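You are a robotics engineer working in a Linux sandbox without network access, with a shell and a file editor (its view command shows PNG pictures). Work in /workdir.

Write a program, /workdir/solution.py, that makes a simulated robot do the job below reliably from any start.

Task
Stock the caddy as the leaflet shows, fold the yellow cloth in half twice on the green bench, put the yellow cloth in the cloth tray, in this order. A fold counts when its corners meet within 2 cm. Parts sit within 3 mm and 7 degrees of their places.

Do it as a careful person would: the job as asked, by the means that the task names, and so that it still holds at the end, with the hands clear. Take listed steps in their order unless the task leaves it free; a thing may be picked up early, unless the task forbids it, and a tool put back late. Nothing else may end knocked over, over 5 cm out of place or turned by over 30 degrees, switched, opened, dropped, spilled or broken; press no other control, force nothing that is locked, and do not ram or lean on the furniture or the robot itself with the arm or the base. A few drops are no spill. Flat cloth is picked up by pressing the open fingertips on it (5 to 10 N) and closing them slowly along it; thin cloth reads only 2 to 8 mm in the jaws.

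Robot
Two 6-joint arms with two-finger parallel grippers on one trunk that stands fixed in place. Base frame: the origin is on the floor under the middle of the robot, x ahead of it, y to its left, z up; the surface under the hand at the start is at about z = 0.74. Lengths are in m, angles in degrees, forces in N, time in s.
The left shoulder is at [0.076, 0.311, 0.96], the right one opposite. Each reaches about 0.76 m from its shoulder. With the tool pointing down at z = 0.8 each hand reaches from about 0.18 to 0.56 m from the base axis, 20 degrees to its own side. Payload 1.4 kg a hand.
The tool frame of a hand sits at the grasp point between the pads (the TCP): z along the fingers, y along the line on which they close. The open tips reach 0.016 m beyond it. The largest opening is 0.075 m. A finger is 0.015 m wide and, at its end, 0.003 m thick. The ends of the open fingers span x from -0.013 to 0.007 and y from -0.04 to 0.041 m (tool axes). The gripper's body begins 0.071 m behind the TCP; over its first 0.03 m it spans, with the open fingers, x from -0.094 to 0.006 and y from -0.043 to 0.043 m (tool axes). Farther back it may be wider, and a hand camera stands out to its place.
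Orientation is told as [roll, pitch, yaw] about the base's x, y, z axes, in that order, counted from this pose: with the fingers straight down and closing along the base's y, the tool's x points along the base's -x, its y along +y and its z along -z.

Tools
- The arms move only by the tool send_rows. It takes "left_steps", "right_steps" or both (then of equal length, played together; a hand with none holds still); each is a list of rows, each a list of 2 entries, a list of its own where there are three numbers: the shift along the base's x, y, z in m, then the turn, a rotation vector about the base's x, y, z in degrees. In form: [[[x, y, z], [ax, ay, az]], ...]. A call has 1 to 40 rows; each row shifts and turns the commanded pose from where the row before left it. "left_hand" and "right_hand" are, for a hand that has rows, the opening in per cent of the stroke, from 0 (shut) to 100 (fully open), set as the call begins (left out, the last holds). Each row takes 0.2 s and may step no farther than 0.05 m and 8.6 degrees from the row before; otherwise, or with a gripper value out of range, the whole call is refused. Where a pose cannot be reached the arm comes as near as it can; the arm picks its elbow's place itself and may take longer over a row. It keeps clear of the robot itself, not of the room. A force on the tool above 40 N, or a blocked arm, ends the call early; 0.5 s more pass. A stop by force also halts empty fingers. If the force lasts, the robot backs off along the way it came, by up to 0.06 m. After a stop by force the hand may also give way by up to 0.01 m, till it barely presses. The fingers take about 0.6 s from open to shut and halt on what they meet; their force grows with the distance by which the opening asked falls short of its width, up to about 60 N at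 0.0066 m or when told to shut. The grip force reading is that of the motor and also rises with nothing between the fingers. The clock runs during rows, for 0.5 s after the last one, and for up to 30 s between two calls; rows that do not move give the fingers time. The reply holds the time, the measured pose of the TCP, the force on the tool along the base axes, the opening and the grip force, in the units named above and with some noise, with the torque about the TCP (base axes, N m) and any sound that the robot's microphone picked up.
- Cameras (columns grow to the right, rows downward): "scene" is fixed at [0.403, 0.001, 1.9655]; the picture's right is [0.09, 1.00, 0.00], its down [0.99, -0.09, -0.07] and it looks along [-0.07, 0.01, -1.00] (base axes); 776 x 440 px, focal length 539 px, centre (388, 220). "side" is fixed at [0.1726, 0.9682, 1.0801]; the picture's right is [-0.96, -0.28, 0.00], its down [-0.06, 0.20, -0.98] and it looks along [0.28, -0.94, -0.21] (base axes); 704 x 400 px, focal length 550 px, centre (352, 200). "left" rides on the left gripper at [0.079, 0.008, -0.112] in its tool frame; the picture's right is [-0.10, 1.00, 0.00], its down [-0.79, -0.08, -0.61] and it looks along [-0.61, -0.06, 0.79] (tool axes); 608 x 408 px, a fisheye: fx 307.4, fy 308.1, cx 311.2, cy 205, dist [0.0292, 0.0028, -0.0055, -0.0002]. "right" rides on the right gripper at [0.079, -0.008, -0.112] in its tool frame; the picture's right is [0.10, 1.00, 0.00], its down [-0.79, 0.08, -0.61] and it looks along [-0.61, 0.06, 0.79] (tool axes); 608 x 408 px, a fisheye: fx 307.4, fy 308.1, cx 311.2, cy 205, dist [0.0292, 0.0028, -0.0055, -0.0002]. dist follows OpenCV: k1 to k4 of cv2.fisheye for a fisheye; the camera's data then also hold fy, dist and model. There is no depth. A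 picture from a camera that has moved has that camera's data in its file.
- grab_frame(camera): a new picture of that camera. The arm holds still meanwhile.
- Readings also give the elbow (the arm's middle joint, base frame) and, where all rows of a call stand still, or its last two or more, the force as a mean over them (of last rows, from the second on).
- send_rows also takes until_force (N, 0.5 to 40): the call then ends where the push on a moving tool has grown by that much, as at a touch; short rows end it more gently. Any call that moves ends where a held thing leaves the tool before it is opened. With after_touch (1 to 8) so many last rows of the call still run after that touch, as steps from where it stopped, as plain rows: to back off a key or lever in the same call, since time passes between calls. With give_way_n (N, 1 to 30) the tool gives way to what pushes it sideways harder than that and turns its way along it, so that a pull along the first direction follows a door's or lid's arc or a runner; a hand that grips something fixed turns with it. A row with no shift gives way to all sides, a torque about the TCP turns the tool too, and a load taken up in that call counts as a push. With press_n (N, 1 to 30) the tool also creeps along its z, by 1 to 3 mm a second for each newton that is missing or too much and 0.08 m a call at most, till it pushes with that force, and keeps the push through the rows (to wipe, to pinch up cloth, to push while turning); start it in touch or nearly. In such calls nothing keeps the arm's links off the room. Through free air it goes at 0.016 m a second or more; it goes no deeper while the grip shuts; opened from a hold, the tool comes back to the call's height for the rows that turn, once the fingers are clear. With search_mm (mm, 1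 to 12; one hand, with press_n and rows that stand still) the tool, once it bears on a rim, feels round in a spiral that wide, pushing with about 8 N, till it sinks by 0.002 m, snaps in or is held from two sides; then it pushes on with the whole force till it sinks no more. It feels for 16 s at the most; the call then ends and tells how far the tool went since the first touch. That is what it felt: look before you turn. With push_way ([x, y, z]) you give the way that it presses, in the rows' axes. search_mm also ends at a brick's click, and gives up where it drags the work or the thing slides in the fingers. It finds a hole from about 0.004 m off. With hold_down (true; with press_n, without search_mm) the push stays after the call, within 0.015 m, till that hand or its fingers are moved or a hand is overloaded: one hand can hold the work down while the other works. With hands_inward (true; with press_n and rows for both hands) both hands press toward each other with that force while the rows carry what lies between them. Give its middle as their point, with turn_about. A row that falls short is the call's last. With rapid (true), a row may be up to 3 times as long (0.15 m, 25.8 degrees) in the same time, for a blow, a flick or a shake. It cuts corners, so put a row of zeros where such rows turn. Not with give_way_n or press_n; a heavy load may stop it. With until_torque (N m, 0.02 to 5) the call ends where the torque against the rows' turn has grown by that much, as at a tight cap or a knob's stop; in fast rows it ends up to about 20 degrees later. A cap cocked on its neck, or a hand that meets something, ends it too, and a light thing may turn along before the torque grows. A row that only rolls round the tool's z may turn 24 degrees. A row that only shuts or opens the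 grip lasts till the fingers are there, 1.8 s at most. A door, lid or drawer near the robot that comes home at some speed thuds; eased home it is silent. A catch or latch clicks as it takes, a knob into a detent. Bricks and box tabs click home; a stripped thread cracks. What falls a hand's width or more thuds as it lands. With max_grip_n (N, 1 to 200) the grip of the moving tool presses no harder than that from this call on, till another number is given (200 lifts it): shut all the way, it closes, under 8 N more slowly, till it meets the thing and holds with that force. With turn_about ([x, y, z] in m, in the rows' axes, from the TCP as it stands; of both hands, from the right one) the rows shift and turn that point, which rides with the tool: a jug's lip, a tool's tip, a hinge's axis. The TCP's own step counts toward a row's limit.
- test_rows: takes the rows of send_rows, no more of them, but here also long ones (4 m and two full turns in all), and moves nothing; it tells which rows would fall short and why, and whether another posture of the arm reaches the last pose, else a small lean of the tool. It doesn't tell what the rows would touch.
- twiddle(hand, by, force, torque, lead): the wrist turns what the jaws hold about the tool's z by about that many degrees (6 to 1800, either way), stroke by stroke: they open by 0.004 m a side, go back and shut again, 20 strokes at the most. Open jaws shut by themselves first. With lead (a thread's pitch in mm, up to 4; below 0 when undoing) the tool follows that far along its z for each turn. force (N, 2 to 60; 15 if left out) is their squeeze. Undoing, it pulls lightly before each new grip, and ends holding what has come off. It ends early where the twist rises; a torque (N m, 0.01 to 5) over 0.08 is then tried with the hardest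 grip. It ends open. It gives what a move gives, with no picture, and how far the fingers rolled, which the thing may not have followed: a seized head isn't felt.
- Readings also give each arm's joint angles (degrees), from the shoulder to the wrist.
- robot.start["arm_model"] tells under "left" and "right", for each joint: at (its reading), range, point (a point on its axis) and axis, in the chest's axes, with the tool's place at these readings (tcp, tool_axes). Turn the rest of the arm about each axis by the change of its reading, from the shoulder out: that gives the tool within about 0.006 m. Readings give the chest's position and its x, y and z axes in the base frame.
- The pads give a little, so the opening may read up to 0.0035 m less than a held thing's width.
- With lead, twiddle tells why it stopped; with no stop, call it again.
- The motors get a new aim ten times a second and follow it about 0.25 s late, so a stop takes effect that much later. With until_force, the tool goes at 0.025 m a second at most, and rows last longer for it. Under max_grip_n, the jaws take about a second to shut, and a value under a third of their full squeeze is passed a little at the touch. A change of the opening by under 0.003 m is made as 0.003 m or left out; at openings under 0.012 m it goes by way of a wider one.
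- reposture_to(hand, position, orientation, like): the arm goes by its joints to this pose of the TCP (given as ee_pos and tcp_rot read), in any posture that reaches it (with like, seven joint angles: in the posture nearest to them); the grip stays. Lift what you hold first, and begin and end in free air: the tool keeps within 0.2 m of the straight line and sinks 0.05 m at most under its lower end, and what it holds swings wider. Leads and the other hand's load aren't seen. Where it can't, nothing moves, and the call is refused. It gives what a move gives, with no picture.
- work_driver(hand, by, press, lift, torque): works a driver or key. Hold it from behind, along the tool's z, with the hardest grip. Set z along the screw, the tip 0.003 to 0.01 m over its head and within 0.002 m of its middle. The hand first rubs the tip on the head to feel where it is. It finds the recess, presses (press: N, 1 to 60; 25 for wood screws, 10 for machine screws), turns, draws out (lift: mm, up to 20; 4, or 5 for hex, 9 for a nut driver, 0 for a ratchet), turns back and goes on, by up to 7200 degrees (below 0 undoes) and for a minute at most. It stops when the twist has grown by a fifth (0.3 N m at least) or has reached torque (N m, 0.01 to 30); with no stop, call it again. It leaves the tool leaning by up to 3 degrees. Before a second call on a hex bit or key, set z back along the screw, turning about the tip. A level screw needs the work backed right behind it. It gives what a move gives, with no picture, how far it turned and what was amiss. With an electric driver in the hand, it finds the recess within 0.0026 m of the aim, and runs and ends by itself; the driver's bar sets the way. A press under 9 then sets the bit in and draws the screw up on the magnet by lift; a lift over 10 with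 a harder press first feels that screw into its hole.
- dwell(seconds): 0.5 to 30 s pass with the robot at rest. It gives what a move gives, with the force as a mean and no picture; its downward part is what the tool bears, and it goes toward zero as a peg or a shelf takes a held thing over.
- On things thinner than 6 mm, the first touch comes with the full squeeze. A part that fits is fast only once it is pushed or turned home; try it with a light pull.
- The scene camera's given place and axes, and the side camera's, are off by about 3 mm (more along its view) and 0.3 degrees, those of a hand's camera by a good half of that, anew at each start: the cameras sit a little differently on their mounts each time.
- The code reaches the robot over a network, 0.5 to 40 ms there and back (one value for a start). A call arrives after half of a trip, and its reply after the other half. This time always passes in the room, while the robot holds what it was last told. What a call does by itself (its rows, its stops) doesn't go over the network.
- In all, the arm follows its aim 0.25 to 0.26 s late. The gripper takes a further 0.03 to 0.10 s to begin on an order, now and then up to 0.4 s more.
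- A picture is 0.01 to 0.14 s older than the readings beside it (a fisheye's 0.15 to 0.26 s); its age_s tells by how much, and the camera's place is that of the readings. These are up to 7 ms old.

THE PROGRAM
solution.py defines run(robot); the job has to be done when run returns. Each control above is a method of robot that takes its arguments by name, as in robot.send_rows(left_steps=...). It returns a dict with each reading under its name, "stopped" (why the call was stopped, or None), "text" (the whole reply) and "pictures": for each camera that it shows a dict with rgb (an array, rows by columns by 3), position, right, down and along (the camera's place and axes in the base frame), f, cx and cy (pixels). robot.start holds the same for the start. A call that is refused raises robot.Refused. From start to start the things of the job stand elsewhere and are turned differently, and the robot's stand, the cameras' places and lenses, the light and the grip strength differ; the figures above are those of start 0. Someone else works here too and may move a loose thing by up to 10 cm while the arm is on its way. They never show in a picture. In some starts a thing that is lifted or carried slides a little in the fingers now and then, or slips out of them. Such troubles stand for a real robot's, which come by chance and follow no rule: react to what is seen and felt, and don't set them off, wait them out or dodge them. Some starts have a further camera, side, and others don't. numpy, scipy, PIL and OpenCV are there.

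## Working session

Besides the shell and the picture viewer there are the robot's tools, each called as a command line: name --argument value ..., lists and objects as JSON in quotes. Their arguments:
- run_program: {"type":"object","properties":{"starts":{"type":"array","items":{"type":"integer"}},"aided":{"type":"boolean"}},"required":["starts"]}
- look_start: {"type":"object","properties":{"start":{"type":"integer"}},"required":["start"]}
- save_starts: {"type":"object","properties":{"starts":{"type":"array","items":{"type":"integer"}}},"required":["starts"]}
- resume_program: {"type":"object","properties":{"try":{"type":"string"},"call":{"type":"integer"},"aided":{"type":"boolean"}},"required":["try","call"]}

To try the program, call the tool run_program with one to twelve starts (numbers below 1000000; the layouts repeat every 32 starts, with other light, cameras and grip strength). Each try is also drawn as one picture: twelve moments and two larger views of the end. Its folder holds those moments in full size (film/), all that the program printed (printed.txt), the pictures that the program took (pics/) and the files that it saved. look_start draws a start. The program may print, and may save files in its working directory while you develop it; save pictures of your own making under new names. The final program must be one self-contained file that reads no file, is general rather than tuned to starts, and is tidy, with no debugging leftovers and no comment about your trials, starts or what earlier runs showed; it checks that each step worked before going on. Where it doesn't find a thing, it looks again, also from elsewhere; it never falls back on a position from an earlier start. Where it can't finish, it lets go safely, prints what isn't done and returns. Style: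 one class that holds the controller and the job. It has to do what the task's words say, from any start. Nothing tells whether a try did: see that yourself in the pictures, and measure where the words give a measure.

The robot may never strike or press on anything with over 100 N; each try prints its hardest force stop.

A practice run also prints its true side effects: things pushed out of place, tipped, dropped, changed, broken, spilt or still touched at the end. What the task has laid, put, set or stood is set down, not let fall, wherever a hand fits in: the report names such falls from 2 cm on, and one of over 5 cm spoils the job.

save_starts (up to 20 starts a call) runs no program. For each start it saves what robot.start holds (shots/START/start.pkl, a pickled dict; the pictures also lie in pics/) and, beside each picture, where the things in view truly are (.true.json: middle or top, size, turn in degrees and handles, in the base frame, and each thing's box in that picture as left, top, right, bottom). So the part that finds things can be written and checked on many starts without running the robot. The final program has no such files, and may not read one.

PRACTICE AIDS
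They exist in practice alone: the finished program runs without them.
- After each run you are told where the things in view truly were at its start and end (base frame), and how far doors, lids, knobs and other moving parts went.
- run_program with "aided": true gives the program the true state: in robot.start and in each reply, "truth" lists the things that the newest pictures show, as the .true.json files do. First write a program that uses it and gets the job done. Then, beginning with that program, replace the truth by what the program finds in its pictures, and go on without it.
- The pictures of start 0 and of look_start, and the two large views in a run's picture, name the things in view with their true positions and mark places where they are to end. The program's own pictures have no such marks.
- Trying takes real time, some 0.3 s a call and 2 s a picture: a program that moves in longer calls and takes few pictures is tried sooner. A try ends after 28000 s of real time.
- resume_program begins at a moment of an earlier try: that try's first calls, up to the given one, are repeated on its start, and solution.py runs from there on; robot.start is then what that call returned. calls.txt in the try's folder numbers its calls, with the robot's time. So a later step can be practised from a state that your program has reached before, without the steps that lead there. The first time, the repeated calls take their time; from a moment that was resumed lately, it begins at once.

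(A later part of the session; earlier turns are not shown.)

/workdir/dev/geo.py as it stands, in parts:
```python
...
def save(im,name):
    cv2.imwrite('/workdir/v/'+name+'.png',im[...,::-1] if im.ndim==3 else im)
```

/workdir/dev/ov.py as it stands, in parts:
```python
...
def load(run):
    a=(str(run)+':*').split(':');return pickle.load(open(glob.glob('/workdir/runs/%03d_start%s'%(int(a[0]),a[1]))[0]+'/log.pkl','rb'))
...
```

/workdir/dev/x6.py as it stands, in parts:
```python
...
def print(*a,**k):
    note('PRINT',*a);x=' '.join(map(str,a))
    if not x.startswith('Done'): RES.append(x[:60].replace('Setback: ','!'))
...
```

run_program --starts '[1154,1155,1159,1181,1162,1187,1191,1213,1218,1219,1194,1245]' --aided true

```text
start 1154: the program ran to its end; ended at 376 s after 187 calls; force stops 0; side effects: none; picture: runs/057_start1154/film.png
truly, at the start (base frame, m): caddy middle [0.548, 0.305, 0.757], turned -89.0 degrees; blue tissue pack middle [0.617, 0.46, 0.775], turned 7.0 degrees; red air blower middle [0.368, 0.268, 0.797], turned -15.0 degrees; dropper bottle middle [0.439, 0.423, 0.787], turned 166.0 degrees; purple inspection torch middle [0.349, 0.333, 0.775], turned 126.0 degrees; swab tube middle [0.441, 0.327, 0.779], turned 150.0 degrees; finger cot jar middle [0.318, 0.428, 0.77], turned 28.0 degrees; yellow cloth middle [0.444, 0.034, 0.742], its own corners [[0.302, 0.188, 0.741], [0.291, -0.108, 0.741], [0.587, -0.103, 0.741], [0.597, 0.163, 0.741]], 94% lying open; green bench top [0.63, 0.05, 0.74], turned 90.0 degrees; cloth tray top [0.417, -0.247, 0.744], turned 113.0 degrees; cloth tray middle [0.417, -0.247, 0.751], turned -67.0 degrees
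truly, at the end (base frame, m): caddy middle [0.548, 0.305, 0.757], turned -89.0 degrees; blue tissue pack middle [0.617, 0.46, 0.775], turned 7.0 degrees; red air blower middle [0.368, 0.268, 0.797], turned -15.0 degrees; dropper bottle middle [0.439, 0.423, 0.787], turned 166.0 degrees; purple inspection torch middle [0.349, 0.333, 0.775], turned 126.0 degrees; swab tube middle [0.441, 0.327, 0.779], turned 150.0 degrees; finger cot jar middle [0.318, 0.428, 0.77], turned 28.0 degrees; yellow cloth middle [0.421, -0.256, 0.747], its own corners [[0.453, -0.158, 0.747], [0.458, -0.16, 0.749], [0.45, -0.165, 0.751], [0.442, -0.158, 0.745]], 28% lying open; green bench top [0.63, 0.05, 0.74], turned 90.0 degrees; cloth tray top [0.417, -0.25, 0.744], turned 113.0 degrees; cloth tray middle [0.417, -0.25, 0.751], turned -67.0 degrees
CB !the fingers did not get all layers of the cloth. FOLD2 35 LAUNCH 35 TRAY 16 t376

start 1155: the program ran to its end; ended at 376 s after 185 calls; force stops 0; side effects: none; picture: runs/057_start1155/film.png
truly, at the start (base frame, m): caddy middle [0.551, 0.327, 0.757], turned 92.0 degrees; blue tissue pack middle [0.369, 0.578, 0.775], turned -3.0 degrees; red air blower middle [0.496, 0.544, 0.797], turned -48.0 degrees; dropper bottle middle [0.377, 0.332, 0.787], turned 12.0 degrees; purple inspection torch middle [0.445, 0.308, 0.775], turned 104.0 degrees; swab tube middle [0.417, 0.39, 0.779], turned 87.0 degrees; finger cot jar middle [0.325, 0.434, 0.77], turned 38.0 degrees; yellow cloth middle [0.471, 0.031, 0.742], its own corners [[0.326, 0.181, 0.741], [0.321, -0.115, 0.741], [0.617, -0.104, 0.741], [0.622, 0.163, 0.741]], 95% lying open; green bench top [0.68, 0.05, 0.74], turned 90.0 degrees;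 cloth tray top [0.537, -0.242, 0.744], turned 102.0 degrees; cloth tray middle [0.537, -0.242, 0.751], turned -78.0 degrees
truly, at the end (base frame, m): caddy middle [0.551, 0.327, 0.757], turned 92.0 degrees; blue tissue pack middle [0.369, 0.578, 0.775], turned -3.0 degrees; red air blower middle [0.496, 0.544, 0.797], turned -48.0 degrees; dropper bottle middle [0.377, 0.332, 0.787], turned 12.0 degrees; purple inspection torch middle [0.445, 0.308, 0.775], turned 104.0 degrees; swab tube middle [0.417, 0.39, 0.779], turned 87.0 degrees; finger cot jar middle [0.325, 0.434, 0.77], turned 38.0 degrees; yellow cloth middle [0.543, -0.247, 0.748], its own corners [[0.469, -0.177, 0.747], [0.473, -0.174, 0.75], [0.475, -0.178, 0.751], [0.468, -0.181, 0.745]], 26% lying open; green bench top [0.68, 0.05, 0.74], turned 90.0 degrees; cloth tray top [0.537, -0.242, 0.744], turned 102.0 degrees
CB !the fingers did not get all layers of the cloth. FOLD2 11 LAUNCH 11 TRAY 9 t376

start 1159: the program ran to its end; ended at 434 s after 222 calls; force stops 0; side effects: none; picture: runs/057_start1159/film.png
truly, at the start (base frame, m): caddy middle [0.574, 0.314, 0.757], turned 98.0 degrees; blue tissue pack middle [0.458, 0.481, 0.775], turned 38.0 degrees; red air blower middle [0.37, 0.548, 0.797], turned 51.0 degrees; dropper bottle middle [0.379, 0.383, 0.787], turned 57.0 degrees; purple inspection torch middle [0.302, 0.396, 0.775], turned -173.0 degrees; swab tube middle [0.286, 0.45, 0.779], turned 27.0 degrees; finger cot jar middle [0.385, 0.454, 0.77], turned -137.0 degrees; yellow cloth middle [0.488, 0.025, 0.742], its own corners [[0.329, 0.161, 0.741], [0.353, -0.134, 0.741], [0.646, -0.095, 0.741], [0.625, 0.171, 0.741]], 95% lying open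; green bench top [0.63, 0.05, 0.74], turned 90.0 degrees; cloth tray top [0.421, -0.314, 0.744], turned 101.0 degrees; cloth tray middle [0.421, -0.314, 0.751], turned -79.0 degrees
truly, at the end (base frame, m): caddy middle [0.574, 0.314, 0.757], turned 98.0 degrees; blue tissue pack middle [0.458, 0.481, 0.775], turned 38.0 degrees; red air blower middle [0.37, 0.548, 0.797], turned 51.0 degrees; dropper bottle middle [0.379, 0.383, 0.787], turned 57.0 degrees; purple inspection torch middle [0.302, 0.396, 0.775], turned -173.0 degrees; swab tube middle [0.286, 0.45, 0.779], turned 27.0 degrees; finger cot jar middle [0.385, 0.454, 0.77], turned -137.0 degrees; yellow cloth middle [0.417, -0.326, 0.747], its own corners [[0.464, -0.235, 0.747], [0.475, -0.246, 0.749], [0.474, -0.247, 0.75], [0.457, -0.233, 0.745]], 28% lying open; green bench top [0.63, 0.05, 0.74], turned 90.0 degrees; cloth tray top [0.421, -0.315, 0.744], turned 101.0 degrees; cloth tray middle [0.421, -0.315, 0.751], turned -79.0 degrees
CB !the fingers did not get all layers of the cloth. !the fingers did not get all layers of the cloth. FOLD2 20 LAUNCH 20 TRAY 22 t434

start 1181: the program ran to its end; ended at 376 s after 186 calls; force stops 0; side effects: none; picture: runs/057_start1181/film.png
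truly, at the start (base frame, m): caddy middle [0.534, 0.373, 0.757], turned -53.0 degrees; blue tissue pack middle [0.345, 0.459, 0.775], turned 62.0 degrees; red air blower middle [0.509, 0.14, 0.797], turned 52.0 degrees; dropper bottle middle [0.343, 0.284, 0.787], turned 119.0 degrees; purple inspection torch middle [0.33, 0.197, 0.775], turned -144.0 degrees; swab tube middle [0.423, 0.214, 0.779], turned 150.0 degrees; finger cot jar middle [0.249, 0.204, 0.77], turned 116.0 degrees; yellow cloth middle [0.425, -0.063, 0.742], its own corners [[0.256, 0.06, 0.741], [0.303, -0.232, 0.741], [0.592, -0.171, 0.741], [0.551, 0.093, 0.741]], 95% lying open; green bench top [0.63, -0.05, 0.74], turned 90.0 degrees; cloth tray top [0.536, -0.376, 0.744], turned 111.0 degrees; cloth tray middle [0.536, -0.376, 0.751], turned -69.0 degrees
truly, at the end (base frame, m): caddy middle [0.534, 0.373, 0.757], turned -53.0 degrees; blue tissue pack middle [0.345, 0.459, 0.775], turned 62.0 degrees; red air blower middle [0.509, 0.14, 0.797], turned 52.0 degrees; dropper bottle middle [0.343, 0.284, 0.787], turned 119.0 degrees; purple inspection torch middle [0.33, 0.197, 0.775], turned -144.0 degrees; swab tube middle [0.423, 0.214, 0.779], turned 150.0 degrees; finger cot jar middle [0.249, 0.204, 0.77], turned 116.0 degrees; yellow cloth middle [0.522, -0.378, 0.747], its own corners [[0.534, -0.279, 0.747], [0.536, -0.278, 0.749], [0.532, -0.281, 0.751], [0.526, -0.28, 0.745]], 27% lying open; green bench top [0.63, -0.05, 0.74], turned 90.0 degrees; cloth tray top [0.536, -0.376, 0.744], turned 111.0 degrees; cloth tray middle [0.536, -0.376, 0.751], turned -69.0 degrees
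CB !the fingers did not get all layers of the cloth. FOLD2 11 LAUNCH 12 TRAY 10 t376

start 1162: the program ran to its end; ended at 409 s after 190 calls; force stops 0; side effects: none; picture: runs/057_start1162/film.png
truly, at the start (base frame, m): caddy middle [0.67, 0.238, 0.757], turned 75.0 degrees; blue tissue pack middle [0.498, 0.405, 0.775], turned -140.0 degrees; red air blower middle [0.507, 0.227, 0.797], turned 137.0 degrees; dropper bottle middle [0.409, 0.38, 0.787], turned 135.0 degrees; purple inspection torch middle [0.526, 0.155, 0.775], turned -29.0 degrees; swab tube middle [0.462, 0.164, 0.779], turned -123.0 degrees; finger cot jar middle [0.405, 0.234, 0.77], turned 8.0 degrees; yellow cloth middle [0.601, -0.083, 0.742], its own corners [[0.459, 0.07, 0.741], [0.449, -0.226, 0.741], [0.744, -0.221, 0.741], [0.754, 0.046, 0.741]], 94% lying open; green bench top [0.73, -0.05, 0.74], turned 90.0 degrees; cloth tray top [0.573, -0.418, 0.744], turned 97.0 degrees
truly, at the end (base frame, m): caddy middle [0.67, 0.238, 0.757], turned 75.0 degrees; blue tissue pack middle [0.498, 0.405, 0.775], turned -140.0 degrees; red air blower middle [0.507, 0.227, 0.797], turned 137.0 degrees; dropper bottle middle [0.409, 0.38, 0.787], turned 135.0 degrees; purple inspection torch middle [0.526, 0.155, 0.775], turned -29.0 degrees; swab tube middle [0.462, 0.164, 0.779], turned -123.0 degrees; finger cot jar middle [0.405, 0.234, 0.77], turned 8.0 degrees; yellow cloth middle [0.565, -0.419, 0.747], its own corners [[0.574, -0.319, 0.746], [0.577, -0.318, 0.749], [0.572, -0.322, 0.75], [0.558, -0.322, 0.745]], 27% lying open; green bench top [0.73, -0.05, 0.74], turned 90.0 degrees; cloth tray top [0.573, -0.419, 0.744], turned 97.0 degrees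; cloth tray middle [0.573, -0.419, 0.751], turned -83.0 degrees
BC !the fingers did not get all layers of the cloth. FOLD2 74 LAUNCH 75 LAUNCH 74 TRAY 19 t409

start 1187: the program ran to its end; ended at 339 s after 176 calls; force stops 0; side effects: none; picture: runs/057_start1187/film.png
truly, at the start (base frame, m): caddy middle [0.551, 0.327, 0.757], turned 92.0 degrees; blue tissue pack middle [0.369, 0.578, 0.775], turned -3.0 degrees; red air blower middle [0.496, 0.544, 0.797], turned -48.0 degrees; dropper bottle middle [0.377, 0.332, 0.787], turned 12.0 degrees; purple inspection torch middle [0.445, 0.308, 0.775], turned 104.0 degrees; swab tube middle [0.417, 0.39, 0.779], turned 87.0 degrees; finger cot jar middle [0.325, 0.434, 0.77], turned 38.0 degrees; yellow cloth middle [0.471, 0.031, 0.742], its own corners [[0.326, 0.181, 0.741], [0.321, -0.115, 0.741], [0.617, -0.104, 0.741], [0.622, 0.163, 0.741]], 95% lying open; green bench top [0.68, 0.05, 0.74], turned 90.0 degrees; cloth tray top [0.537, -0.242, 0.744], turned 102.0 degrees; cloth tray middle [0.537, -0.242, 0.751], turned -78.0 degrees
truly, at the end (base frame, m): caddy middle [0.551, 0.327, 0.757], turned 92.0 degrees; blue tissue pack middle [0.369, 0.578, 0.775], turned -3.0 degrees; red air blower middle [0.496, 0.544, 0.797], turned -48.0 degrees; dropper bottle middle [0.377, 0.332, 0.787], turned 12.0 degrees; purple inspection torch middle [0.445, 0.308, 0.775], turned 104.0 degrees; swab tube middle [0.417, 0.39, 0.779], turned 87.0 degrees; finger cot jar middle [0.325, 0.434, 0.77], turned 38.0 degrees; yellow cloth middle [0.548, -0.243, 0.747], its own corners [[0.49, -0.16, 0.747], [0.496, -0.158, 0.749], [0.494, -0.164, 0.752], [0.486, -0.163, 0.745]],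 27% lying open; green bench top [0.68, 0.05, 0.74], turned 90.0 degrees; cloth tray top [0.537, -0.242, 0.744], turned 102.0 degrees
CB !the fingers did not get all layers of the cloth. FOLD2 11 LAUNCH 11 TRAY 11 t339

start 1191: the program ran to its end; ended at 350 s after 176 calls; force stops 0; side effects: none; picture: runs/057_start1191/film.png
truly, at the start (base frame, m): caddy middle [0.574, 0.314, 0.757], turned 98.0 degrees; blue tissue pack middle [0.458, 0.481, 0.775], turned 38.0 degrees; red air blower middle [0.371, 0.548, 0.797], turned 51.0 degrees; dropper bottle middle [0.38, 0.383, 0.787], turned 57.0 degrees; purple inspection torch middle [0.302, 0.396, 0.775], turned -173.0 degrees; swab tube middle [0.286, 0.45, 0.779], turned 27.0 degrees; finger cot jar middle [0.385, 0.454, 0.77], turned -137.0 degrees; yellow cloth middle [0.488, 0.025, 0.742], its own corners [[0.329, 0.161, 0.741], [0.353, -0.134, 0.741], [0.646, -0.095, 0.741], [0.625, 0.171, 0.741]], 95% lying open; green bench top [0.63, 0.05, 0.74], turned 90.0 degrees; cloth tray top [0.421, -0.315, 0.744], turned 101.0 degrees; cloth tray middle [0.421, -0.315, 0.751], turned -79.0 degrees
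truly, at the end (base frame, m): caddy middle [0.574, 0.314, 0.757], turned 98.0 degrees; blue tissue pack middle [0.458, 0.481, 0.775], turned 38.0 degrees; red air blower middle [0.371, 0.548, 0.797], turned 51.0 degrees; dropper bottle middle [0.38, 0.383, 0.787], turned 57.0 degrees; purple inspection torch middle [0.302, 0.396, 0.775], turned -173.0 degrees; swab tube middle [0.286, 0.45, 0.779], turned 27.0 degrees; finger cot jar middle [0.385, 0.454, 0.77], turned -137.0 degrees; yellow cloth middle [0.42, -0.325, 0.747], its own corners [[0.474, -0.236, 0.747], [0.476, -0.241, 0.75], [0.468, -0.243, 0.751], [0.47, -0.237, 0.745]], 27% lying open; green bench top [0.63, 0.05, 0.74], turned 90.0 degrees; cloth tray top [0.42, -0.315, 0.744], turned 101.0 degrees; cloth tray middle [0.42, -0.315, 0.751], turned -79.0 degrees
BC !the fingers did not get all layers of the cloth. FOLD2 8 LAUNCH 8 TRAY 10 t350

start 1213: the program ran to its end; ended at 413 s after 192 calls; force stops 0; side effects: none; picture: runs/057_start1213/film.png
truly, at the start (base frame, m): caddy middle [0.535, 0.373, 0.757], turned -53.0 degrees; blue tissue pack middle [0.345, 0.459, 0.775], turned 62.0 degrees; red air blower middle [0.509, 0.14, 0.797], turned 52.0 degrees; dropper bottle middle [0.343, 0.284, 0.787], turned 119.0 degrees; purple inspection torch middle [0.33, 0.197, 0.775], turned -144.0 degrees; swab tube middle [0.423, 0.214, 0.779], turned 150.0 degrees; finger cot jar middle [0.249, 0.204, 0.77], turned 116.0 degrees; yellow cloth middle [0.425, -0.063, 0.742], its own corners [[0.256, 0.06, 0.741], [0.303, -0.232, 0.741], [0.592, -0.171, 0.741], [0.551, 0.093, 0.741]], 95% lying open; green bench top [0.63, -0.05, 0.74], turned 90.0 degrees;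 cloth tray top [0.536, -0.376, 0.744], turned 111.0 degrees; cloth tray middle [0.536, -0.376, 0.751], turned -69.0 degrees
truly, at the end (base frame, m): caddy middle [0.535, 0.373, 0.757], turned -53.0 degrees; blue tissue pack middle [0.345, 0.459, 0.775], turned 62.0 degrees; red air blower middle [0.509, 0.14, 0.797], turned 52.0 degrees; dropper bottle middle [0.343, 0.284, 0.787], turned 119.0 degrees; purple inspection torch middle [0.33, 0.197, 0.775], turned -144.0 degrees; swab tube middle [0.423, 0.214, 0.779], turned 150.0 degrees; finger cot jar middle [0.249, 0.204, 0.77], turned 116.0 degrees; yellow cloth middle [0.537, -0.393, 0.747], its own corners [[0.576, -0.299, 0.747], [0.579, -0.299, 0.749], [0.563, -0.301, 0.75], [0.57, -0.298, 0.745]], 27% lying open; green bench top [0.63, -0.05, 0.74], turned 90.0 degrees; cloth tray top [0.536, -0.376, 0.744], turned 111.0 degrees; cloth tray middle [0.536, -0.376, 0.751], turned -69.0 degrees
BC !the fingers did not get all layers of the cloth. FOLD2 17 LAUNCH 17 TRAY 16 t413

start 1218: the program ran to its end; ended at 379 s after 185 calls; force stops 0; side effects: none; picture: runs/057_start1218/film.png
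truly, at the start (base frame, m): caddy middle [0.547, 0.305, 0.757], turned -89.0 degrees; blue tissue pack middle [0.617, 0.46, 0.775], turned 7.0 degrees; red air blower middle [0.368, 0.268, 0.797], turned -15.0 degrees; dropper bottle middle [0.439, 0.423, 0.787], turned 166.0 degrees; purple inspection torch middle [0.349, 0.333, 0.775], turned 126.0 degrees; swab tube middle [0.441, 0.327, 0.779], turned 150.0 degrees; finger cot jar middle [0.318, 0.428, 0.77], turned 28.0 degrees; yellow cloth middle [0.444, 0.035, 0.742], its own corners [[0.302, 0.188, 0.741], [0.291, -0.108, 0.741], [0.587, -0.103, 0.741], [0.597, 0.163, 0.741]], 94% lying open; green bench top [0.63, 0.05, 0.74], turned 90.0 degrees; cloth tray top [0.417, -0.247, 0.744], turned 113.0 degrees; cloth tray middle [0.417, -0.247, 0.751], turned -67.0 degrees
truly, at the end (base frame, m): caddy middle [0.547, 0.305, 0.757], turned -89.0 degrees; blue tissue pack middle [0.617, 0.46, 0.775], turned 7.0 degrees; red air blower middle [0.368, 0.268, 0.797], turned -15.0 degrees; dropper bottle middle [0.439, 0.423, 0.787], turned 166.0 degrees; purple inspection torch middle [0.349, 0.333, 0.775], turned 126.0 degrees; swab tube middle [0.441, 0.327, 0.779], turned 150.0 degrees; finger cot jar middle [0.318, 0.428, 0.77], turned 28.0 degrees; yellow cloth middle [0.406, -0.251, 0.749], its own corners [[0.431, -0.155, 0.747], [0.441, -0.155, 0.75], [0.426, -0.154, 0.75], [0.42, -0.155, 0.745]], 27% lying open; green bench top [0.63, 0.05, 0.74], turned 90.0 degrees; cloth tray top [0.417, -0.247, 0.744], turned 113.0 degrees; cloth tray middle [0.417, -0.247, 0.751], turned -67.0 degrees
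CB !the fingers did not get all layers of the cloth. FOLD2 17 LAUNCH 17 TRAY 21 t379

start 1219: the program ran to its end; ended at 347 s after 177 calls; force stops 0; side effects: none; picture: runs/057_start1219/film.png
truly, at the start (base frame, m): caddy middle [0.551, 0.327, 0.757], turned 92.0 degrees; blue tissue pack middle [0.369, 0.578, 0.775], turned -3.0 degrees; red air blower middle [0.496, 0.544, 0.797], turned -48.0 degrees; dropper bottle middle [0.377, 0.332, 0.787], turned 12.0 degrees; purple inspection torch middle [0.445, 0.308, 0.775], turned 104.0 degrees; swab tube middle [0.417, 0.39, 0.779], turned 87.0 degrees; finger cot jar middle [0.325, 0.434, 0.77], turned 38.0 degrees; yellow cloth middle [0.471, 0.031, 0.742], its own corners [[0.326, 0.181, 0.741], [0.321, -0.115, 0.741], [0.617, -0.104, 0.741], [0.622, 0.163, 0.741]], 95% lying open; green bench top [0.68, 0.05, 0.74], turned 90.0 degrees; cloth tray top [0.537, -0.242, 0.744], turned 102.0 degrees; cloth tray middle [0.537, -0.242, 0.751], turned -78.0 degrees
truly, at the end (base frame, m): caddy middle [0.551, 0.327, 0.757], turned 92.0 degrees; blue tissue pack middle [0.369, 0.578, 0.775], turned -3.0 degrees; red air blower middle [0.496, 0.544, 0.797], turned -48.0 degrees; dropper bottle middle [0.377, 0.332, 0.787], turned 12.0 degrees; purple inspection torch middle [0.445, 0.308, 0.775], turned 104.0 degrees; swab tube middle [0.417, 0.39, 0.779], turned 87.0 degrees; finger cot jar middle [0.325, 0.434, 0.77], turned 38.0 degrees; yellow cloth middle [0.531, -0.258, 0.747], its own corners [[0.448, -0.2, 0.746], [0.449, -0.198, 0.75], [0.45, -0.203, 0.751], [0.448, -0.204, 0.745]], 26% lying open; green bench top [0.68, 0.05, 0.74], turned 90.0 degrees; cloth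 tray top [0.537, -0.242, 0.744], turned 102.0 degrees
CB !the fingers did not get all layers of the cloth. FOLD2 8 LAUNCH 8 TRAY 7 t347

start 1194: the program ran to its end; ended at 386 s after 183 calls; force stops 0; side effects: none; picture: runs/057_start1194/film.png
truly, at the start (base frame, m): caddy middle [0.67, 0.238, 0.757], turned 75.0 degrees; blue tissue pack middle [0.497, 0.405, 0.775], turned -139.0 degrees; red air blower middle [0.507, 0.227, 0.797], turned 137.0 degrees; dropper bottle middle [0.408, 0.38, 0.787], turned 135.0 degrees; purple inspection torch middle [0.526, 0.155, 0.775], turned -29.0 degrees; swab tube middle [0.462, 0.164, 0.779], turned -123.0 degrees; finger cot jar middle [0.405, 0.234, 0.77], turned 8.0 degrees; yellow cloth middle [0.601, -0.083, 0.742], its own corners [[0.459, 0.07, 0.741], [0.449, -0.225, 0.741], [0.744, -0.22, 0.741], [0.754, 0.046, 0.741]], 94% lying open; green bench top [0.73, -0.05, 0.74], turned 90.0 degrees; cloth tray top [0.573, -0.418, 0.744], turned 97.0 degrees
truly, at the end (base frame, m): caddy middle [0.67, 0.238, 0.757], turned 75.0 degrees; blue tissue pack middle [0.497, 0.405, 0.775], turned -139.0 degrees; red air blower middle [0.507, 0.227, 0.797], turned 137.0 degrees; dropper bottle middle [0.408, 0.38, 0.787], turned 135.0 degrees; purple inspection torch middle [0.526, 0.155, 0.775], turned -29.0 degrees; swab tube middle [0.462, 0.164, 0.779], turned -123.0 degrees; finger cot jar middle [0.405, 0.234, 0.77], turned 8.0 degrees; yellow cloth middle [0.565, -0.424, 0.748], its own corners [[0.581, -0.321, 0.746], [0.595, -0.332, 0.749], [0.593, -0.333, 0.75], [0.562, -0.318, 0.747]], 29% lying open; green bench top [0.73, -0.05, 0.74], turned 90.0 degrees; cloth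 tray top [0.573, -0.418, 0.744], turned 97.0 degrees; cloth tray middle [0.573, -0.418, 0.751], turned -83.0 degrees
CB !the fingers did not get all layers of the cloth. FOLD2 25 LAUNCH 25 TRAY 35 t386

start 1245: the program ran to its end; ended at 375 s after 188 calls; force stops 0; side effects: none; picture: runs/057_start1245/film.png
truly, at the start (base frame, m): caddy middle [0.534, 0.373, 0.757], turned -53.0 degrees; blue tissue pack middle [0.345, 0.459, 0.775], turned 62.0 degrees; red air blower middle [0.509, 0.14, 0.797], turned 52.0 degrees; dropper bottle middle [0.343, 0.284, 0.787], turned 119.0 degrees; purple inspection torch middle [0.33, 0.197, 0.775], turned -144.0 degrees; swab tube middle [0.423, 0.214, 0.779], turned 150.0 degrees; finger cot jar middle [0.249, 0.204, 0.77], turned 116.0 degrees; yellow cloth middle [0.425, -0.063, 0.742], its own corners [[0.256, 0.06, 0.741], [0.303, -0.232, 0.741], [0.592, -0.171, 0.741], [0.551, 0.093, 0.741]], 95% lying open; green bench top [0.63, -0.05, 0.74], turned 90.0 degrees; cloth tray top [0.536, -0.376, 0.744], turned 111.0 degrees; caddy leaflet middle [0.772, 0.23, 0.873], turned -93.0 degrees
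truly, at the end (base frame, m): caddy middle [0.534, 0.373, 0.757], turned -53.0 degrees; blue tissue pack middle [0.345, 0.459, 0.775], turned 62.0 degrees; red air blower middle [0.509, 0.14, 0.797], turned 52.0 degrees; dropper bottle middle [0.343, 0.284, 0.787], turned 119.0 degrees; purple inspection torch middle [0.33, 0.197, 0.775], turned -144.0 degrees; swab tube middle [0.423, 0.214, 0.779], turned 150.0 degrees; finger cot jar middle [0.249, 0.204, 0.77], turned 116.0 degrees; yellow cloth middle [0.516, -0.375, 0.748], its own corners [[0.542, -0.284, 0.747], [0.527, -0.271, 0.747], [0.525, -0.272, 0.748], [0.54, -0.285, 0.745]], 28% lying open; green bench top [0.63, -0.05, 0.74], turned 90.0 degrees; cloth tray top [0.536, -0.376, 0.744], turned 111.0 degrees; cloth tray middle [0.536, -0.376, 0.751], turned -69.0 degrees
BC !the fingers did not get all layers of the cloth. !its corners do not meet. Not done: fold the cloth in half twice; its corners do not m FOLD2 33 LAUNCH 32 TRAY 20 t375
```

```bash
cd /workdir/dev; OMP_NUM_THREADS=1 timeout 200 python tab9.py 057 | cut -c1-200; grep -H "^F1\|PLAN3\|SPANS" ../runs/057*/log.txt | sed 's/.*start//; s/.log.txt//' | awk -F: '{a[$1]=a[$1] " | " $2} END{for(k in a) print k, a[k]}' | sed 's/\[[0-9]* [0-9]*\] //g' | sort | cut -c1-260
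```

```text
57:1154 h60 L 296 297 v -0  2 s  3 11 (  2  0) a 13 21 (  1  0) s 15 44 (  1  1) u  1 15 (  0  0) tip  9 24 g 4.9 3.9 2.7
57:1154 h57 L 294 294 v  0  1 s  7 12 (  0  0) a 17 24 (  0  0) s 16 48 ( -2  0) tip 10 33 g 5.4 4.3 2.7 z [35 27 22 30] F 27,14 34,12 29,13 =35
57:1155 h60 L 299 299 v  2  2 s 11 13 ( -1 -1) a 17 21 ( -1 -1) s 20 40 ( -1  2) u  9  9 (  0  1) tip 11 27 g 5.0 4.0 2.9
57:1155 h57 L 297 296 v  2  2 s  7 16 ( -0 -2) a 15 21 ( -0 -1) s 17 45 ( -1  0) tip 11 32 g 5.2 4.1 2.9 z [27 25 24 31] F  7, 0 11,-1  9,-0 =11
57:1159 h60 L 298 298 v -1  4 s  5 11 (  1 -0) a 16 23 ( -1 -1) s 34 40 (-14  1) u 29  9 (-14  1) tip 10 28 g 5.3 4.2 3.0
57:1159 h57 L 293 293 v -1  2 s  5 15 (  1  0) a 13 27 ( -0 -1) s 19 39 ( -4  0) u 25 23 (-17  0) tip 10 33 g 11.8 4.0 3.2
57:1159 h57 L 293 292 v -3  2 s -2 19 ( -0  1) a 13 31 ( -0  0) s 21 45 ( -0  1) tip 10 33 g 6.1 4.4 2.9 z [42 39 31 37] F  7,-2 15,-10 16,-10 =20
57:1162 h57 L 298 298 v  2  2 s  3 10 (  1 -1) a 14 19 (  0 -2) s 27 48 (-10 -1) u 18 20 (-12 -1) tip 11 34 g 4.7 3.8 2.7
57:1162 h60 L 295 295 v -3  1 s  4 17 ( -0  1) a 16 24 (  0  0) s 19 44 ( -4  2) tip  7 27 g 6.1 4.4 3.2 z [37 18 17 24] F 57,45 60,45 57,45 =74
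57:1181 h60 L 297 298 v  2  2 s  8 15 (  0  0) a 18 25 ( -0 -0) s 18 41 (  0  1) u 15 12 ( -1  0) tip 10 27 g 4.6 4.0 2.9
57:1181 h57 L 297 296 v  2  2 s  3  3 (  0 -1) a 14 10 (  0 -1) s 10 26 ( -5 -1) tip 13 32 g 5.0 3.6 2.9 z [12  6  6 14] F  9,-3 10,-5  7,-4 =11
57:1187 h60 L 298 298 v  0  1 s 11 11 (  0  1) a 16 18 ( -1 -0) s 18 39 (  0  2) u  9 10 ( -1  2) tip  9 25 g 5.2 4.1 2.9
57:1187 h57 L 295 295 v  0  0 s 10 12 (  0 -1) a 18 21 (  0  0) s 20 40 ( -1  0) tip  9 33 g 5.9 4.4 2.9 z [28 23 22 30] F  8,-2 10,-5  6,-1 =11
57:1191 h57 L 298 297 v  2  1 s 10 12 ( -1  0) a 20 32 (  0  0) s 17 45 (  0  0) u  6 12 (  0  1) tip 12 33 g 6.0 4.5 3.0
57:1191 h60 L 293 293 v  2  1 s 11 12 (  0  0) a 22 21 (  0 -0) s 13 43 (  0  0) tip 13 28 g 5.0 3.7 2.7 z [18 16 16 25] F  5, 0  7, 1  1, 5 =8
57:1194 h60 L 298 297 v  1  3 s  8 15 (  0  0) a 26 27 ( -1  1) s 16 43 ( -1  2) u  2 13 ( -1  5) tip  9 27 g 6.7 4.7 2.8
57:1194 h57 L 287 287 v -2  3 s  2 19 (  0 -0) a 20 30 (  0 -0) s 13 45 (  1 -2) tip  9 34 g 8.2 8.2 3.2 z [36 21 23 27] F 21,-8 22,-13 20,-10 =25
57:1213 h57 L 297 298 v  0  1 s  3 11 (  1  0) a  9 17 ( -1 -1) s 36 39 ( -1-13) u 31  8 ( -2-10) tip  9 34 g 4.4 4.4 5.3
57:1213 h60 L 296 295 v 10 -5 s  7 16 ( -1 -1) a 23 26 ( -1 -0) s 29 42 ( -8 -2) tip 13 25 g 4.8 4.8 2.5 z [24 20 19 36] F  7,-3  9, 1 -6, 9 =17
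57:1218 h60 L 299 298 v  3  1 s  5 11 (  0 -1) a 20 24 ( -1 -0) s 21 38 ( -1  1) u  4 11 (  0  1) tip 13 27 g 5.5 4.3 2.7
57:1218 h57 L 295 295 v  2  0 s  7 13 ( -0 -1) a 13 20 ( -0  0) s 17 40 ( -1 -4) tip 14 32 g 4.3 3.5 2.0 z [23 18 23 33] F 11,-2 17,-3  8, 9 =17
57:1219 h60 L 297 299 v  2  0 s  5 15 (  0  1) a  9 19 (  0  1) s  7 23 (  0  1) u -12 14 ( -1  2) tip 11 27 g 4.8 3.2 2.4
57:1219 h57 L 296 297 v  1 -0 s 10 11 (  1  0) a 18 21 (  0  0) s 13 44 (  1  1) tip 11 31 g 4.8 3.6 2.8 z [20 18 18 26] F  6, 1  7,-0  4, 2 =8
57:1245 h57 L 297 297 v  0  3 s  7  7 (  0 -1) a 20 17 ( -1 -1) s 18 43 ( -1 -0) u 14  6 ( -2 -0) tip 13 33 g 5.0 4.0 3.0
57:1245 h60 L 295 294 v -1  2 s  1 20 ( -0 -2) a  9 31 ( -0 -2) s 14 41 (  2 -0) tip 12 26 g 6.0 4.4 3.2 z [19 18 26 32] F  2, 2  1,30 -3,33 =33
1154  | SPANS [301.9 151.1] | F1 [0, 0, -2] [-3, -1, -2] | F1 [0, 0, -2] [-2, -1, -2] | SPANS [285.9 149.7] | F1 [0, -1, -2] [-2, 0, -2] | F1 [1, 0, -2] [-1, -1, -2] | SPANS [153.1 151.7] | PLAN3 2.2 (2, 2, 279, -2, 12, 30)
1155  | SPANS [301.7 150.8] | F1 [-2, 2, -1] [-4, 1, -2] | F1 [-3, 2, -1] [-3, 2, -2] | SPANS [283.5 151.2] | F1 [-2, 2, -1] [-3, 0, -2] | F1 [-2, 2, -1] [-2, 1, -2] | SPANS [152.1 148.8] | PLAN3 5.6 (1, -20, 252, -2, 24, 15)
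1159  | SPANS [300.6 150.6] | F1 [0, 0, -2] [-4, 0, -2] | F1 [1, 0, -2] [-4, 0, -2] | SPANS [277.6 150.1] | F1 [8, -13, -1] [-2, -1, -2] | F1 [3, 0, -2] [-3, 0, -2] | SPANS [267.1 150.5] | F1 [8, -16, -1] [-3, 0, -2] | F1 [4, 0, -1] [-3, 0, -2] | SPANS [161.  
1162  | SPANS [301.3 151.3] | F1 [-1, 0, -2] [-2, 0, -2] | F1 [-1, 1, -2] [-2, 0, -2] | SPANS [277.2 151. ] | F1 [4, -12, -1] [0, 1, -2] | F1 [3, -1, -1] [-1, 0, -2] | SPANS [152.  151.5] | PLAN3 8.2 (1, 23, 261, -2, 24, 30)
1181  | SPANS [300.5 148.3] | F1 [-2, 1, -1] [-3, 0, -2] | F1 [-2, 2, -1] [-2, 1, -2] | F1 [-2, 1, -1] [-3, 1, -2] | SPANS [275.7 151.4] | F1 [-2, 0, -2] [-2, 2, -2] | F1 [-2, 2, -1] [-2, 1, -2] | SPANS [152.9 152.9] | PLAN3 2.6 (4, 2, 286, -2, 24, 30)
1187  | SPANS [302.6 151.1] | F1 [0, 0, -2] [-2, 2, -4] | F1 [0, 1, -2] [-1, 2, -4] | SPANS [282.3 148.8] | F1 [0, 0, -2] [-2, 0, -4] | F1 [1, 0, -2] [-1, 1, -3] | SPANS [153.1 151.1] | PLAN3 6.1 (0, -21, 251, -2, 24, 15)
1191  | SPANS [301.8 150.3] | F1 [-3, 1, -1] [-2, 2, -2] | F1 [-3, 1, -1] [-1, 1, -2] | SPANS [282.7 150.2] | F1 [-2, 2, -1] [-2, 0, -2] | F1 [-2, 2, -3] [-1, 1, -2] | SPANS [155.  152.7] | PLAN3 2.1 (2, 2, 282, -2, 12, 30)
1194  | SPANS [299.8 148.8] | F1 [-1, 1, -1] [-3, 0, -2] | F1 [-1, 1, -2] [-2, 1, -2] | SPANS [286.  149.3] | F1 [-1, 0, -2] [-3, -4, -2] | F1 [2, -4, -2] [-3, -4, -2] | SPANS [160.3 148. ] | PLAN3 8.8 (0, 20, 257, -2, 24, 30)
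1213  | SPANS [301.  149.2] | F1 [1, 1, -2] [-2, 1, -2] | F1 [0, 0, -2] [-2, 2, -2] | F1 [0, 1, -2] [-1, 1, -2] | SPANS [282.9 150.5] | F1 [0, -2, -2] [6, 13, -1] | F1 [-10, 13, 0] [6, 14, -1] | F1 [-10, 13, 0] [5, 13, -1] | SPANS [161.3 154.6] | PLAN3 1.8 (2,
1218  | SPANS [296.7 150.6] | F1 [-4, 2, -1] [-2, 1, -2] | F1 [-3, 3, -1] [-2, 3, -2] | SPANS [287.  150.2] | F1 [-2, 3, -1] [-1, 1, -2] | F1 [-2, 2, -3] [0, 2, -2] | SPANS [152.3 152.2] | PLAN3 3.4 (5, 2, 283, -2, 12, 30)
1219  | SPANS [302.5 149.2] | F1 [-1, 1, -1] [0, 4, -2] | F1 [-1, 1, -1] [0, 3, -2] | SPANS [299.6 150.1] | F1 [0, 0, -2] [0, 1, -2] | F1 [-1, 1, -1] [0, 2, -2] | SPANS [152.9 151.6] | PLAN3 4.9 (-1, -21, 256, -2, 24, 15)
1245  | SPANS [302.7 151.3] | F1 [1, -1, -2] [-2, 0, -2] | F1 [1, 0, -2] [-2, 0, -2] | F1 [0, 0, -2] [-2, 0, -2] | SPANS [285.2 151.7] | F1 [-1, -2, -2] [-2, 0, -2] | F1 [0, 1, -2] [-2, 0, -2] | SPANS [182.3 143.9] | PLAN3 2.1 (2, 2, 291, -2, 24, 30)
```

```bash
cd /workdir/dev; cat > tr.py <<'E'
import re,sys,glob,ast
import numpy as np
for k in sys.argv[1:]:
    a,b=k.split(':');A=open('/workdir/runs/%03d_start%s/log.txt'%(int(a),b)).read().split('\n')
    e=next(i for i,l in enumerate(A) if 'CLOTH FOLD2' in l);s=max(i for i,l in enumerate(A[:e]) if 'CLOTH touch' in l);p=max(i for i,l in enumerate(A[:e]) if 'PLAN ' in l)
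    C=lambda l:np.array(ast.literal_eval(re.search(r'\[\[.*?\]\]',l).group(0)),float)
    c0=C(A[s]);u=c0[1]-c0[0];u[2]=0;u/=np.linalg.norm(u);R=np.c_[u,np.cross([0,0,1],u),[0,0,1]];o=c0.mean(0);o[2]=740
    print(k,A[p][-40:],'mid',o.round(),'yaw %.0f'%np.degrees(np.arctan2(u[1],u[0])))
    for l in A[s:e+1]:
        if 'CLOTH' in l: print('  %-8s'%l.split('CLOTH ')[1].split()[0],*['%4d%4d%3d |'%tuple(x) for x in ((C(l)-o)@R)[[3,0,1,2]].round()],l.split('top')[-1])
        elif 'TEXT' in l: print(l[:150])
E
python tr.py 57:1245 57:1154 57:1162 57:1159 57:1194 57:1155 56:2024 56:2030
```

```text
57:1245 120 250] PLAN 4.6 [372.3 -72.6] [35, 35] mid [424.  17. 740.] yaw -1
  touch    -148   1  3 | -147   0  1 |  147   0  1 |  147  -2  3 |  0.75
  tent     -138  -2  3 | -137  -2  1 |  133   5  1 |  131   4  3 |  0.763
  eased    -142  -5  3 | -141  -5  1 |  130   9  1 |  128   8  3 |  0.765
  seed     -146 -22  3 | -145 -21  1 |  129   0  1 |  127  -1  3 |  0.767
  arch     -139 -45  3 | -138 -44  1 |  119 -14  1 |  117 -15  3 |  0.783
  soft     -134 -33  2 | -131 -30  1 |  106  -1  1 |  106  -2  3 |  0.782
  pinched  -133 -33  2 | -131 -30  1 |  106   0  1 |  105  -2  3 |  0.782
  lifted    145 -43 19 |  147 -43 18 |  170 -21 26 |  175 -19 32 |  0.911
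  laid       89 -50  1 |   92 -48  3 |   90 -19  2 |   87 -17  3 |  0.768
  FOLD2      90 -50  1 |   92 -48  3 |   92 -20  2 |   88 -17  3 |  0.758
57:1154 119 256] PLAN 4.1 [393.8 -14.4] [35, 35] mid [442.  96. 740.] yaw -1
  touch    -147   0  3 | -147   0  1 |  147   0  1 |  147  -1  3 |  0.75
  tent     -136   2  3 | -136   2  1 |  133   2  1 |  133   1  3 |  0.763
  eased    -140   1  3 | -139   1  1 |  134   0  1 |  134  -2  3 |  0.764
  seed     -140  -1  3 | -140  -1  1 |  135  -2  1 |  135  -3  3 |  0.764
  arch     -130 -12  3 | -130 -12  1 |  123  -9  1 |  123 -11  3 |  0.786
  soft     -131 -13  2 | -133 -15  1 |   99  10  1 |   99   8  3 |  0.785
  pinched  -130 -13  3 | -133 -15  1 |   98  10  1 |   99   9  3 |  0.785
  lifted    158 -32 35 |  163 -34 27 |  173 -39 22 |  176 -39 30 |  0.91
  laid       53 -45  1 |   79 -30  3 |   86 -33  5 |   82 -31  7 |  0.772
  FOLD2      55 -45  1 |   82 -31  3 |   89 -34  5 |   84 -32  7 |  0.754
57:1162 117 263] PLAN 4.6 [386.8 -42.7] [35, 35] mid [488. -18. 740.] yaw -3
  touch    -148   3  3 | -147   0  1 |  148   0  1 |  147  -2  3 |  0.747
  tent     -139  -2  3 | -139  -4  1 |  135   4  1 |  135   2  3 |  0.759
  eased    -143  -2  3 | -143  -5  1 |  131   5  1 |  130   4  3 |  0.76
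  seed     -143  -5  3 | -143  -7  1 |  130   3  1 |  130   1  3 |  0.765
  arch     -131 -18  3 | -131 -21  1 |  124 -12  1 |  123 -14  3 |  0.781
  soft     -128 -17  3 | -132 -21  1 |  101   8  1 |  103   6  3 |  0.781
  pinched  -124 -15  2 | -132 -21  1 |  101   8  1 |  102   6  3 |  0.781
  lifted     72  39 37 |   92  35 18 |   97  34 17 |   99  33 24 |  0.91
  laid      -30  -4  1 |   24  43  1 |   28  43  3 |   24  43  4 |  0.77
  FOLD2     -30  -3  1 |   27  42  1 |   30  42  3 |   27  42  4 |  0.758
57:1159 157 316] PLAN 3.8 [391.5 -13.4] [35, 35] mid [420.  79. 740.] yaw -3
  touch    -146   3  2 | -146   0  1 |  146   0  1 |  146  -2  3 |  0.75
  tent     -140  -2  3 | -140  -4  1 |  128  10  1 |  129   8  3 |  0.759
  eased    -145  -5  3 | -144  -7  1 |  128  11  1 |  128   8  3 |  0.766
  seed     -148  -4  3 | -148  -6  1 |  126   0  1 |  127  -2  3 |  0.768
  arch     -134 -13  3 | -133 -15  1 |  115 -13  1 |  115 -15  3 |  0.786
  soft     -125  -6  3 | -125  -7  1 |  100   0  1 |  101  -2  3 |  0.786
  pinched  -124  -5  3 | -124  -6  1 |   99   0  1 |  100  -2  3 |  0.786
  lifted    187  -9 42 |  193 -10 39 |  197 -23 31 |  201 -24 37 |  0.915
  laid       83  -3  1 |   90  -5  3 |  100 -12  5 |  100 -12  6 |  0.776
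  FOLD2      88  -3  1 |   95  -5  3 |  104 -13  4 |  105 -13  6 |  0.757
57:1194 117 261] PLAN 5.8 [386.6 -51.3] [35, 35] mid [488. -21. 740.] yaw -2
  touch    -142   2  3 | -146   0  1 |  142   0  1 |  146  -3  3 |  0.755
  tent     -135  -3  3 | -139  -5  1 |  125   9  1 |  129   6  3 |  0.76
  eased    -140  -7  3 | -144  -8  1 |  122  11  1 |  126   9  3 |  0.767
  seed     -139  -9  3 | -143 -11  1 |  122   9  1 |  126   8  3 |  0.768
  arch     -122 -15  3 | -126 -17  1 |  112  -4  1 |  116  -6  3 |  0.793
  soft     -129 -19  3 | -132 -21  1 |   98   6  1 |  100   4  3 |  0.792
  pinched  -129 -19  3 | -132 -21  1 |   98   6  1 |  100   4  3 |  0.791
  lifted     99  38 36 |  103  33 21 |  108  26 23 |  112  29 27 |  0.912
  laid        0  52  1 |   21  45  1 |   21  40  4 |   20  43  6 |  0.771
  FOLD2       2  52  1 |   23  44  1 |   23  39  4 |   22  42  6 |  0.767
57:1155 119 255] PLAN 4.1 [387.2 -24.3] [35, 35] mid [441.  87. 740.] yaw -4
  touch    -149  -1  2 | -147   1  1 |  149   1  1 |  148  -1  3 |  0.748
  tent     -137  -1  2 | -135   2  1 |  133   7  1 |  131   6  3 |  0.757
  eased    -141  -4  2 | -139  -1  1 |  134   4  1 |  131   3  3 |  0.764
  seed     -142  -5  2 | -140  -1  1 |  135   0  1 |  132  -1  3 |  0.765
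  arch     -134 -17  2 | -132 -14  1 |  129 -14  1 |  127 -15  3 |  0.782
  soft     -132 -15  2 | -131 -13  1 |  104   8  1 |  103   6  3 |  0.782
  pinched  -132 -15  2 | -131 -13  1 |  103   8  1 |  103   6  3 |  0.782
  lifted    136 -38 27 |  150 -31 25 |  153 -36 24 |  164 -32 31 |  0.91
  laid       81 -38  1 |   87 -37  3 |   91 -39  5 |   89 -38  6 |  0.773
  FOLD2      82 -38  1 |   89 -37  3 |   93 -39  5 |   91 -38  6 |  0.757
56:2024 213 325] PLAN 4.0 [388.4 -43. ] [35, 35] mid [427. -10. 740.] yaw -4
  touch    -150  -1  2 | -149   1  1 |  150   1  1 |  149  -1  3 |  0.746
  tent     -136   0  2 | -134   2  1 |  139   4  1 |  137   2  3 |  0.757
  eased    -139  -1  2 | -138   0  1 |  139   4  1 |  137   2  3 |  0.762
  seed     -152 -34  2 | -151 -33  1 |  137  -2  1 |  136  -3  3 |  0.763
  arch     -144 -51  2 | -143 -49  1 |  125 -12  1 |  124 -13  3 |  0.786
  soft     -139 -42  3 | -139 -41  1 |  123  -9  1 |  120 -10  3 |  0.786
  pinched  -139 -42  3 | -139 -41  1 |  123  -9  1 |  119  -9  3 |  0.786
  lifted    146  10 10 |  147   9  5 |  166  17  5 |  167  24 17 |  0.907
  laid      100   9  1 |  105   7  2 |  111  18  1 |  102  25  5 |  0.766
  FOLD2     101   9  1 |  106   6  2 |  112  18  1 |  104  25  5 |  0.761
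56:2030 226 333] PLAN 4.0 [386.6 -39. ] [35, 35] mid [422.   8. 740.] yaw -8
  touch    -149  -1  2 | -148   2  1 |  149   2  1 |  148  -3  3 |  0.748
  tent     -137  -2  2 | -137   0  1 |  138   2  1 |  138  -1  3 |  0.76
  eased    -141  -3  2 | -141  -1  1 |  137   3  1 |  136   1  3 |  0.763
  seed     -142  -3  2 | -141  -1  1 |  136  -2  1 |  134  -5  3 |  0.765
  arch     -128 -15  2 | -127 -13  1 |  118 -15  1 |  118 -17  3 |  0.789
  soft     -115  -6  2 | -114  -4  1 |  110  -7  1 |  111 -10  3 |  0.788
  pinched  -115  -6  2 | -114  -4  1 |  110  -7  1 |  111 -10  3 |  0.788
  lifted    181  24 32 |  186  26 32 |  192  11 22 |  192  14 29 |  0.912
  laid       92  31  1 |   96  33  3 |  109  25  5 |  106  26  6 |  0.772
  FOLD2      96  31  1 |   99  32  3 |  112  23  5 |  109  26  6 |  0.757
```

```bash
cd /workdir/dev; cat > pv9.py <<'E'
import re,sys,pickle
import numpy as np
from PIL import Image,ImageDraw
tag=sys.argv[1];ks=sys.argv[2:]
W=Image.new('RGB',(1280,240*((len(ks)+3)//4)))
for i,k in enumerate(ks):
    a,b,t=k.split(':');d='/workdir/runs/%03d_start%s/'%(int(a),b);A=open(d+'log.txt').read().split('\n')
    L=[x for x in pickle.load(open(d+'log.pkl','rb')) if x[0]!='state']
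    f=next(i for i,l in enumerate(A) if l.startswith('F1'))
    n=int(re.search(r'\[(\d+) ',[l for l in A[f:] if 'CLOTH '+tag in l][int(t)]).group(1))
    while not(L[n][0]=='grab_frame' and L[n][1]['camera']=='left'): n-=1
    im=L[n][2]['pictures']['left']['rgb'][70:310,150:470].astype(float);im=np.clip((im/np.percentile(im,99))**.8*255,0,255).astype('uint8')
    im=Image.fromarray(im);ImageDraw.Draw(im).text((4,4),k,fill='red');W.paste(im,(i%4*320,i//4*240))
W.save('/workdir/v/a.png')
E
OMP_NUM_THREADS=1 timeout 100 python pv9.py arch 57:1159:0 57:1162:0 57:1213:0 57:1213:1 56:2016:0 56:2029:0 55:1091:1 57:1194:1 57:1155:0 57:1181:0 57:1187:0 57:1191:0 56:2020:0 56:2021:0 56:2022:0 56:2026:0
```

```text
(no output)
```

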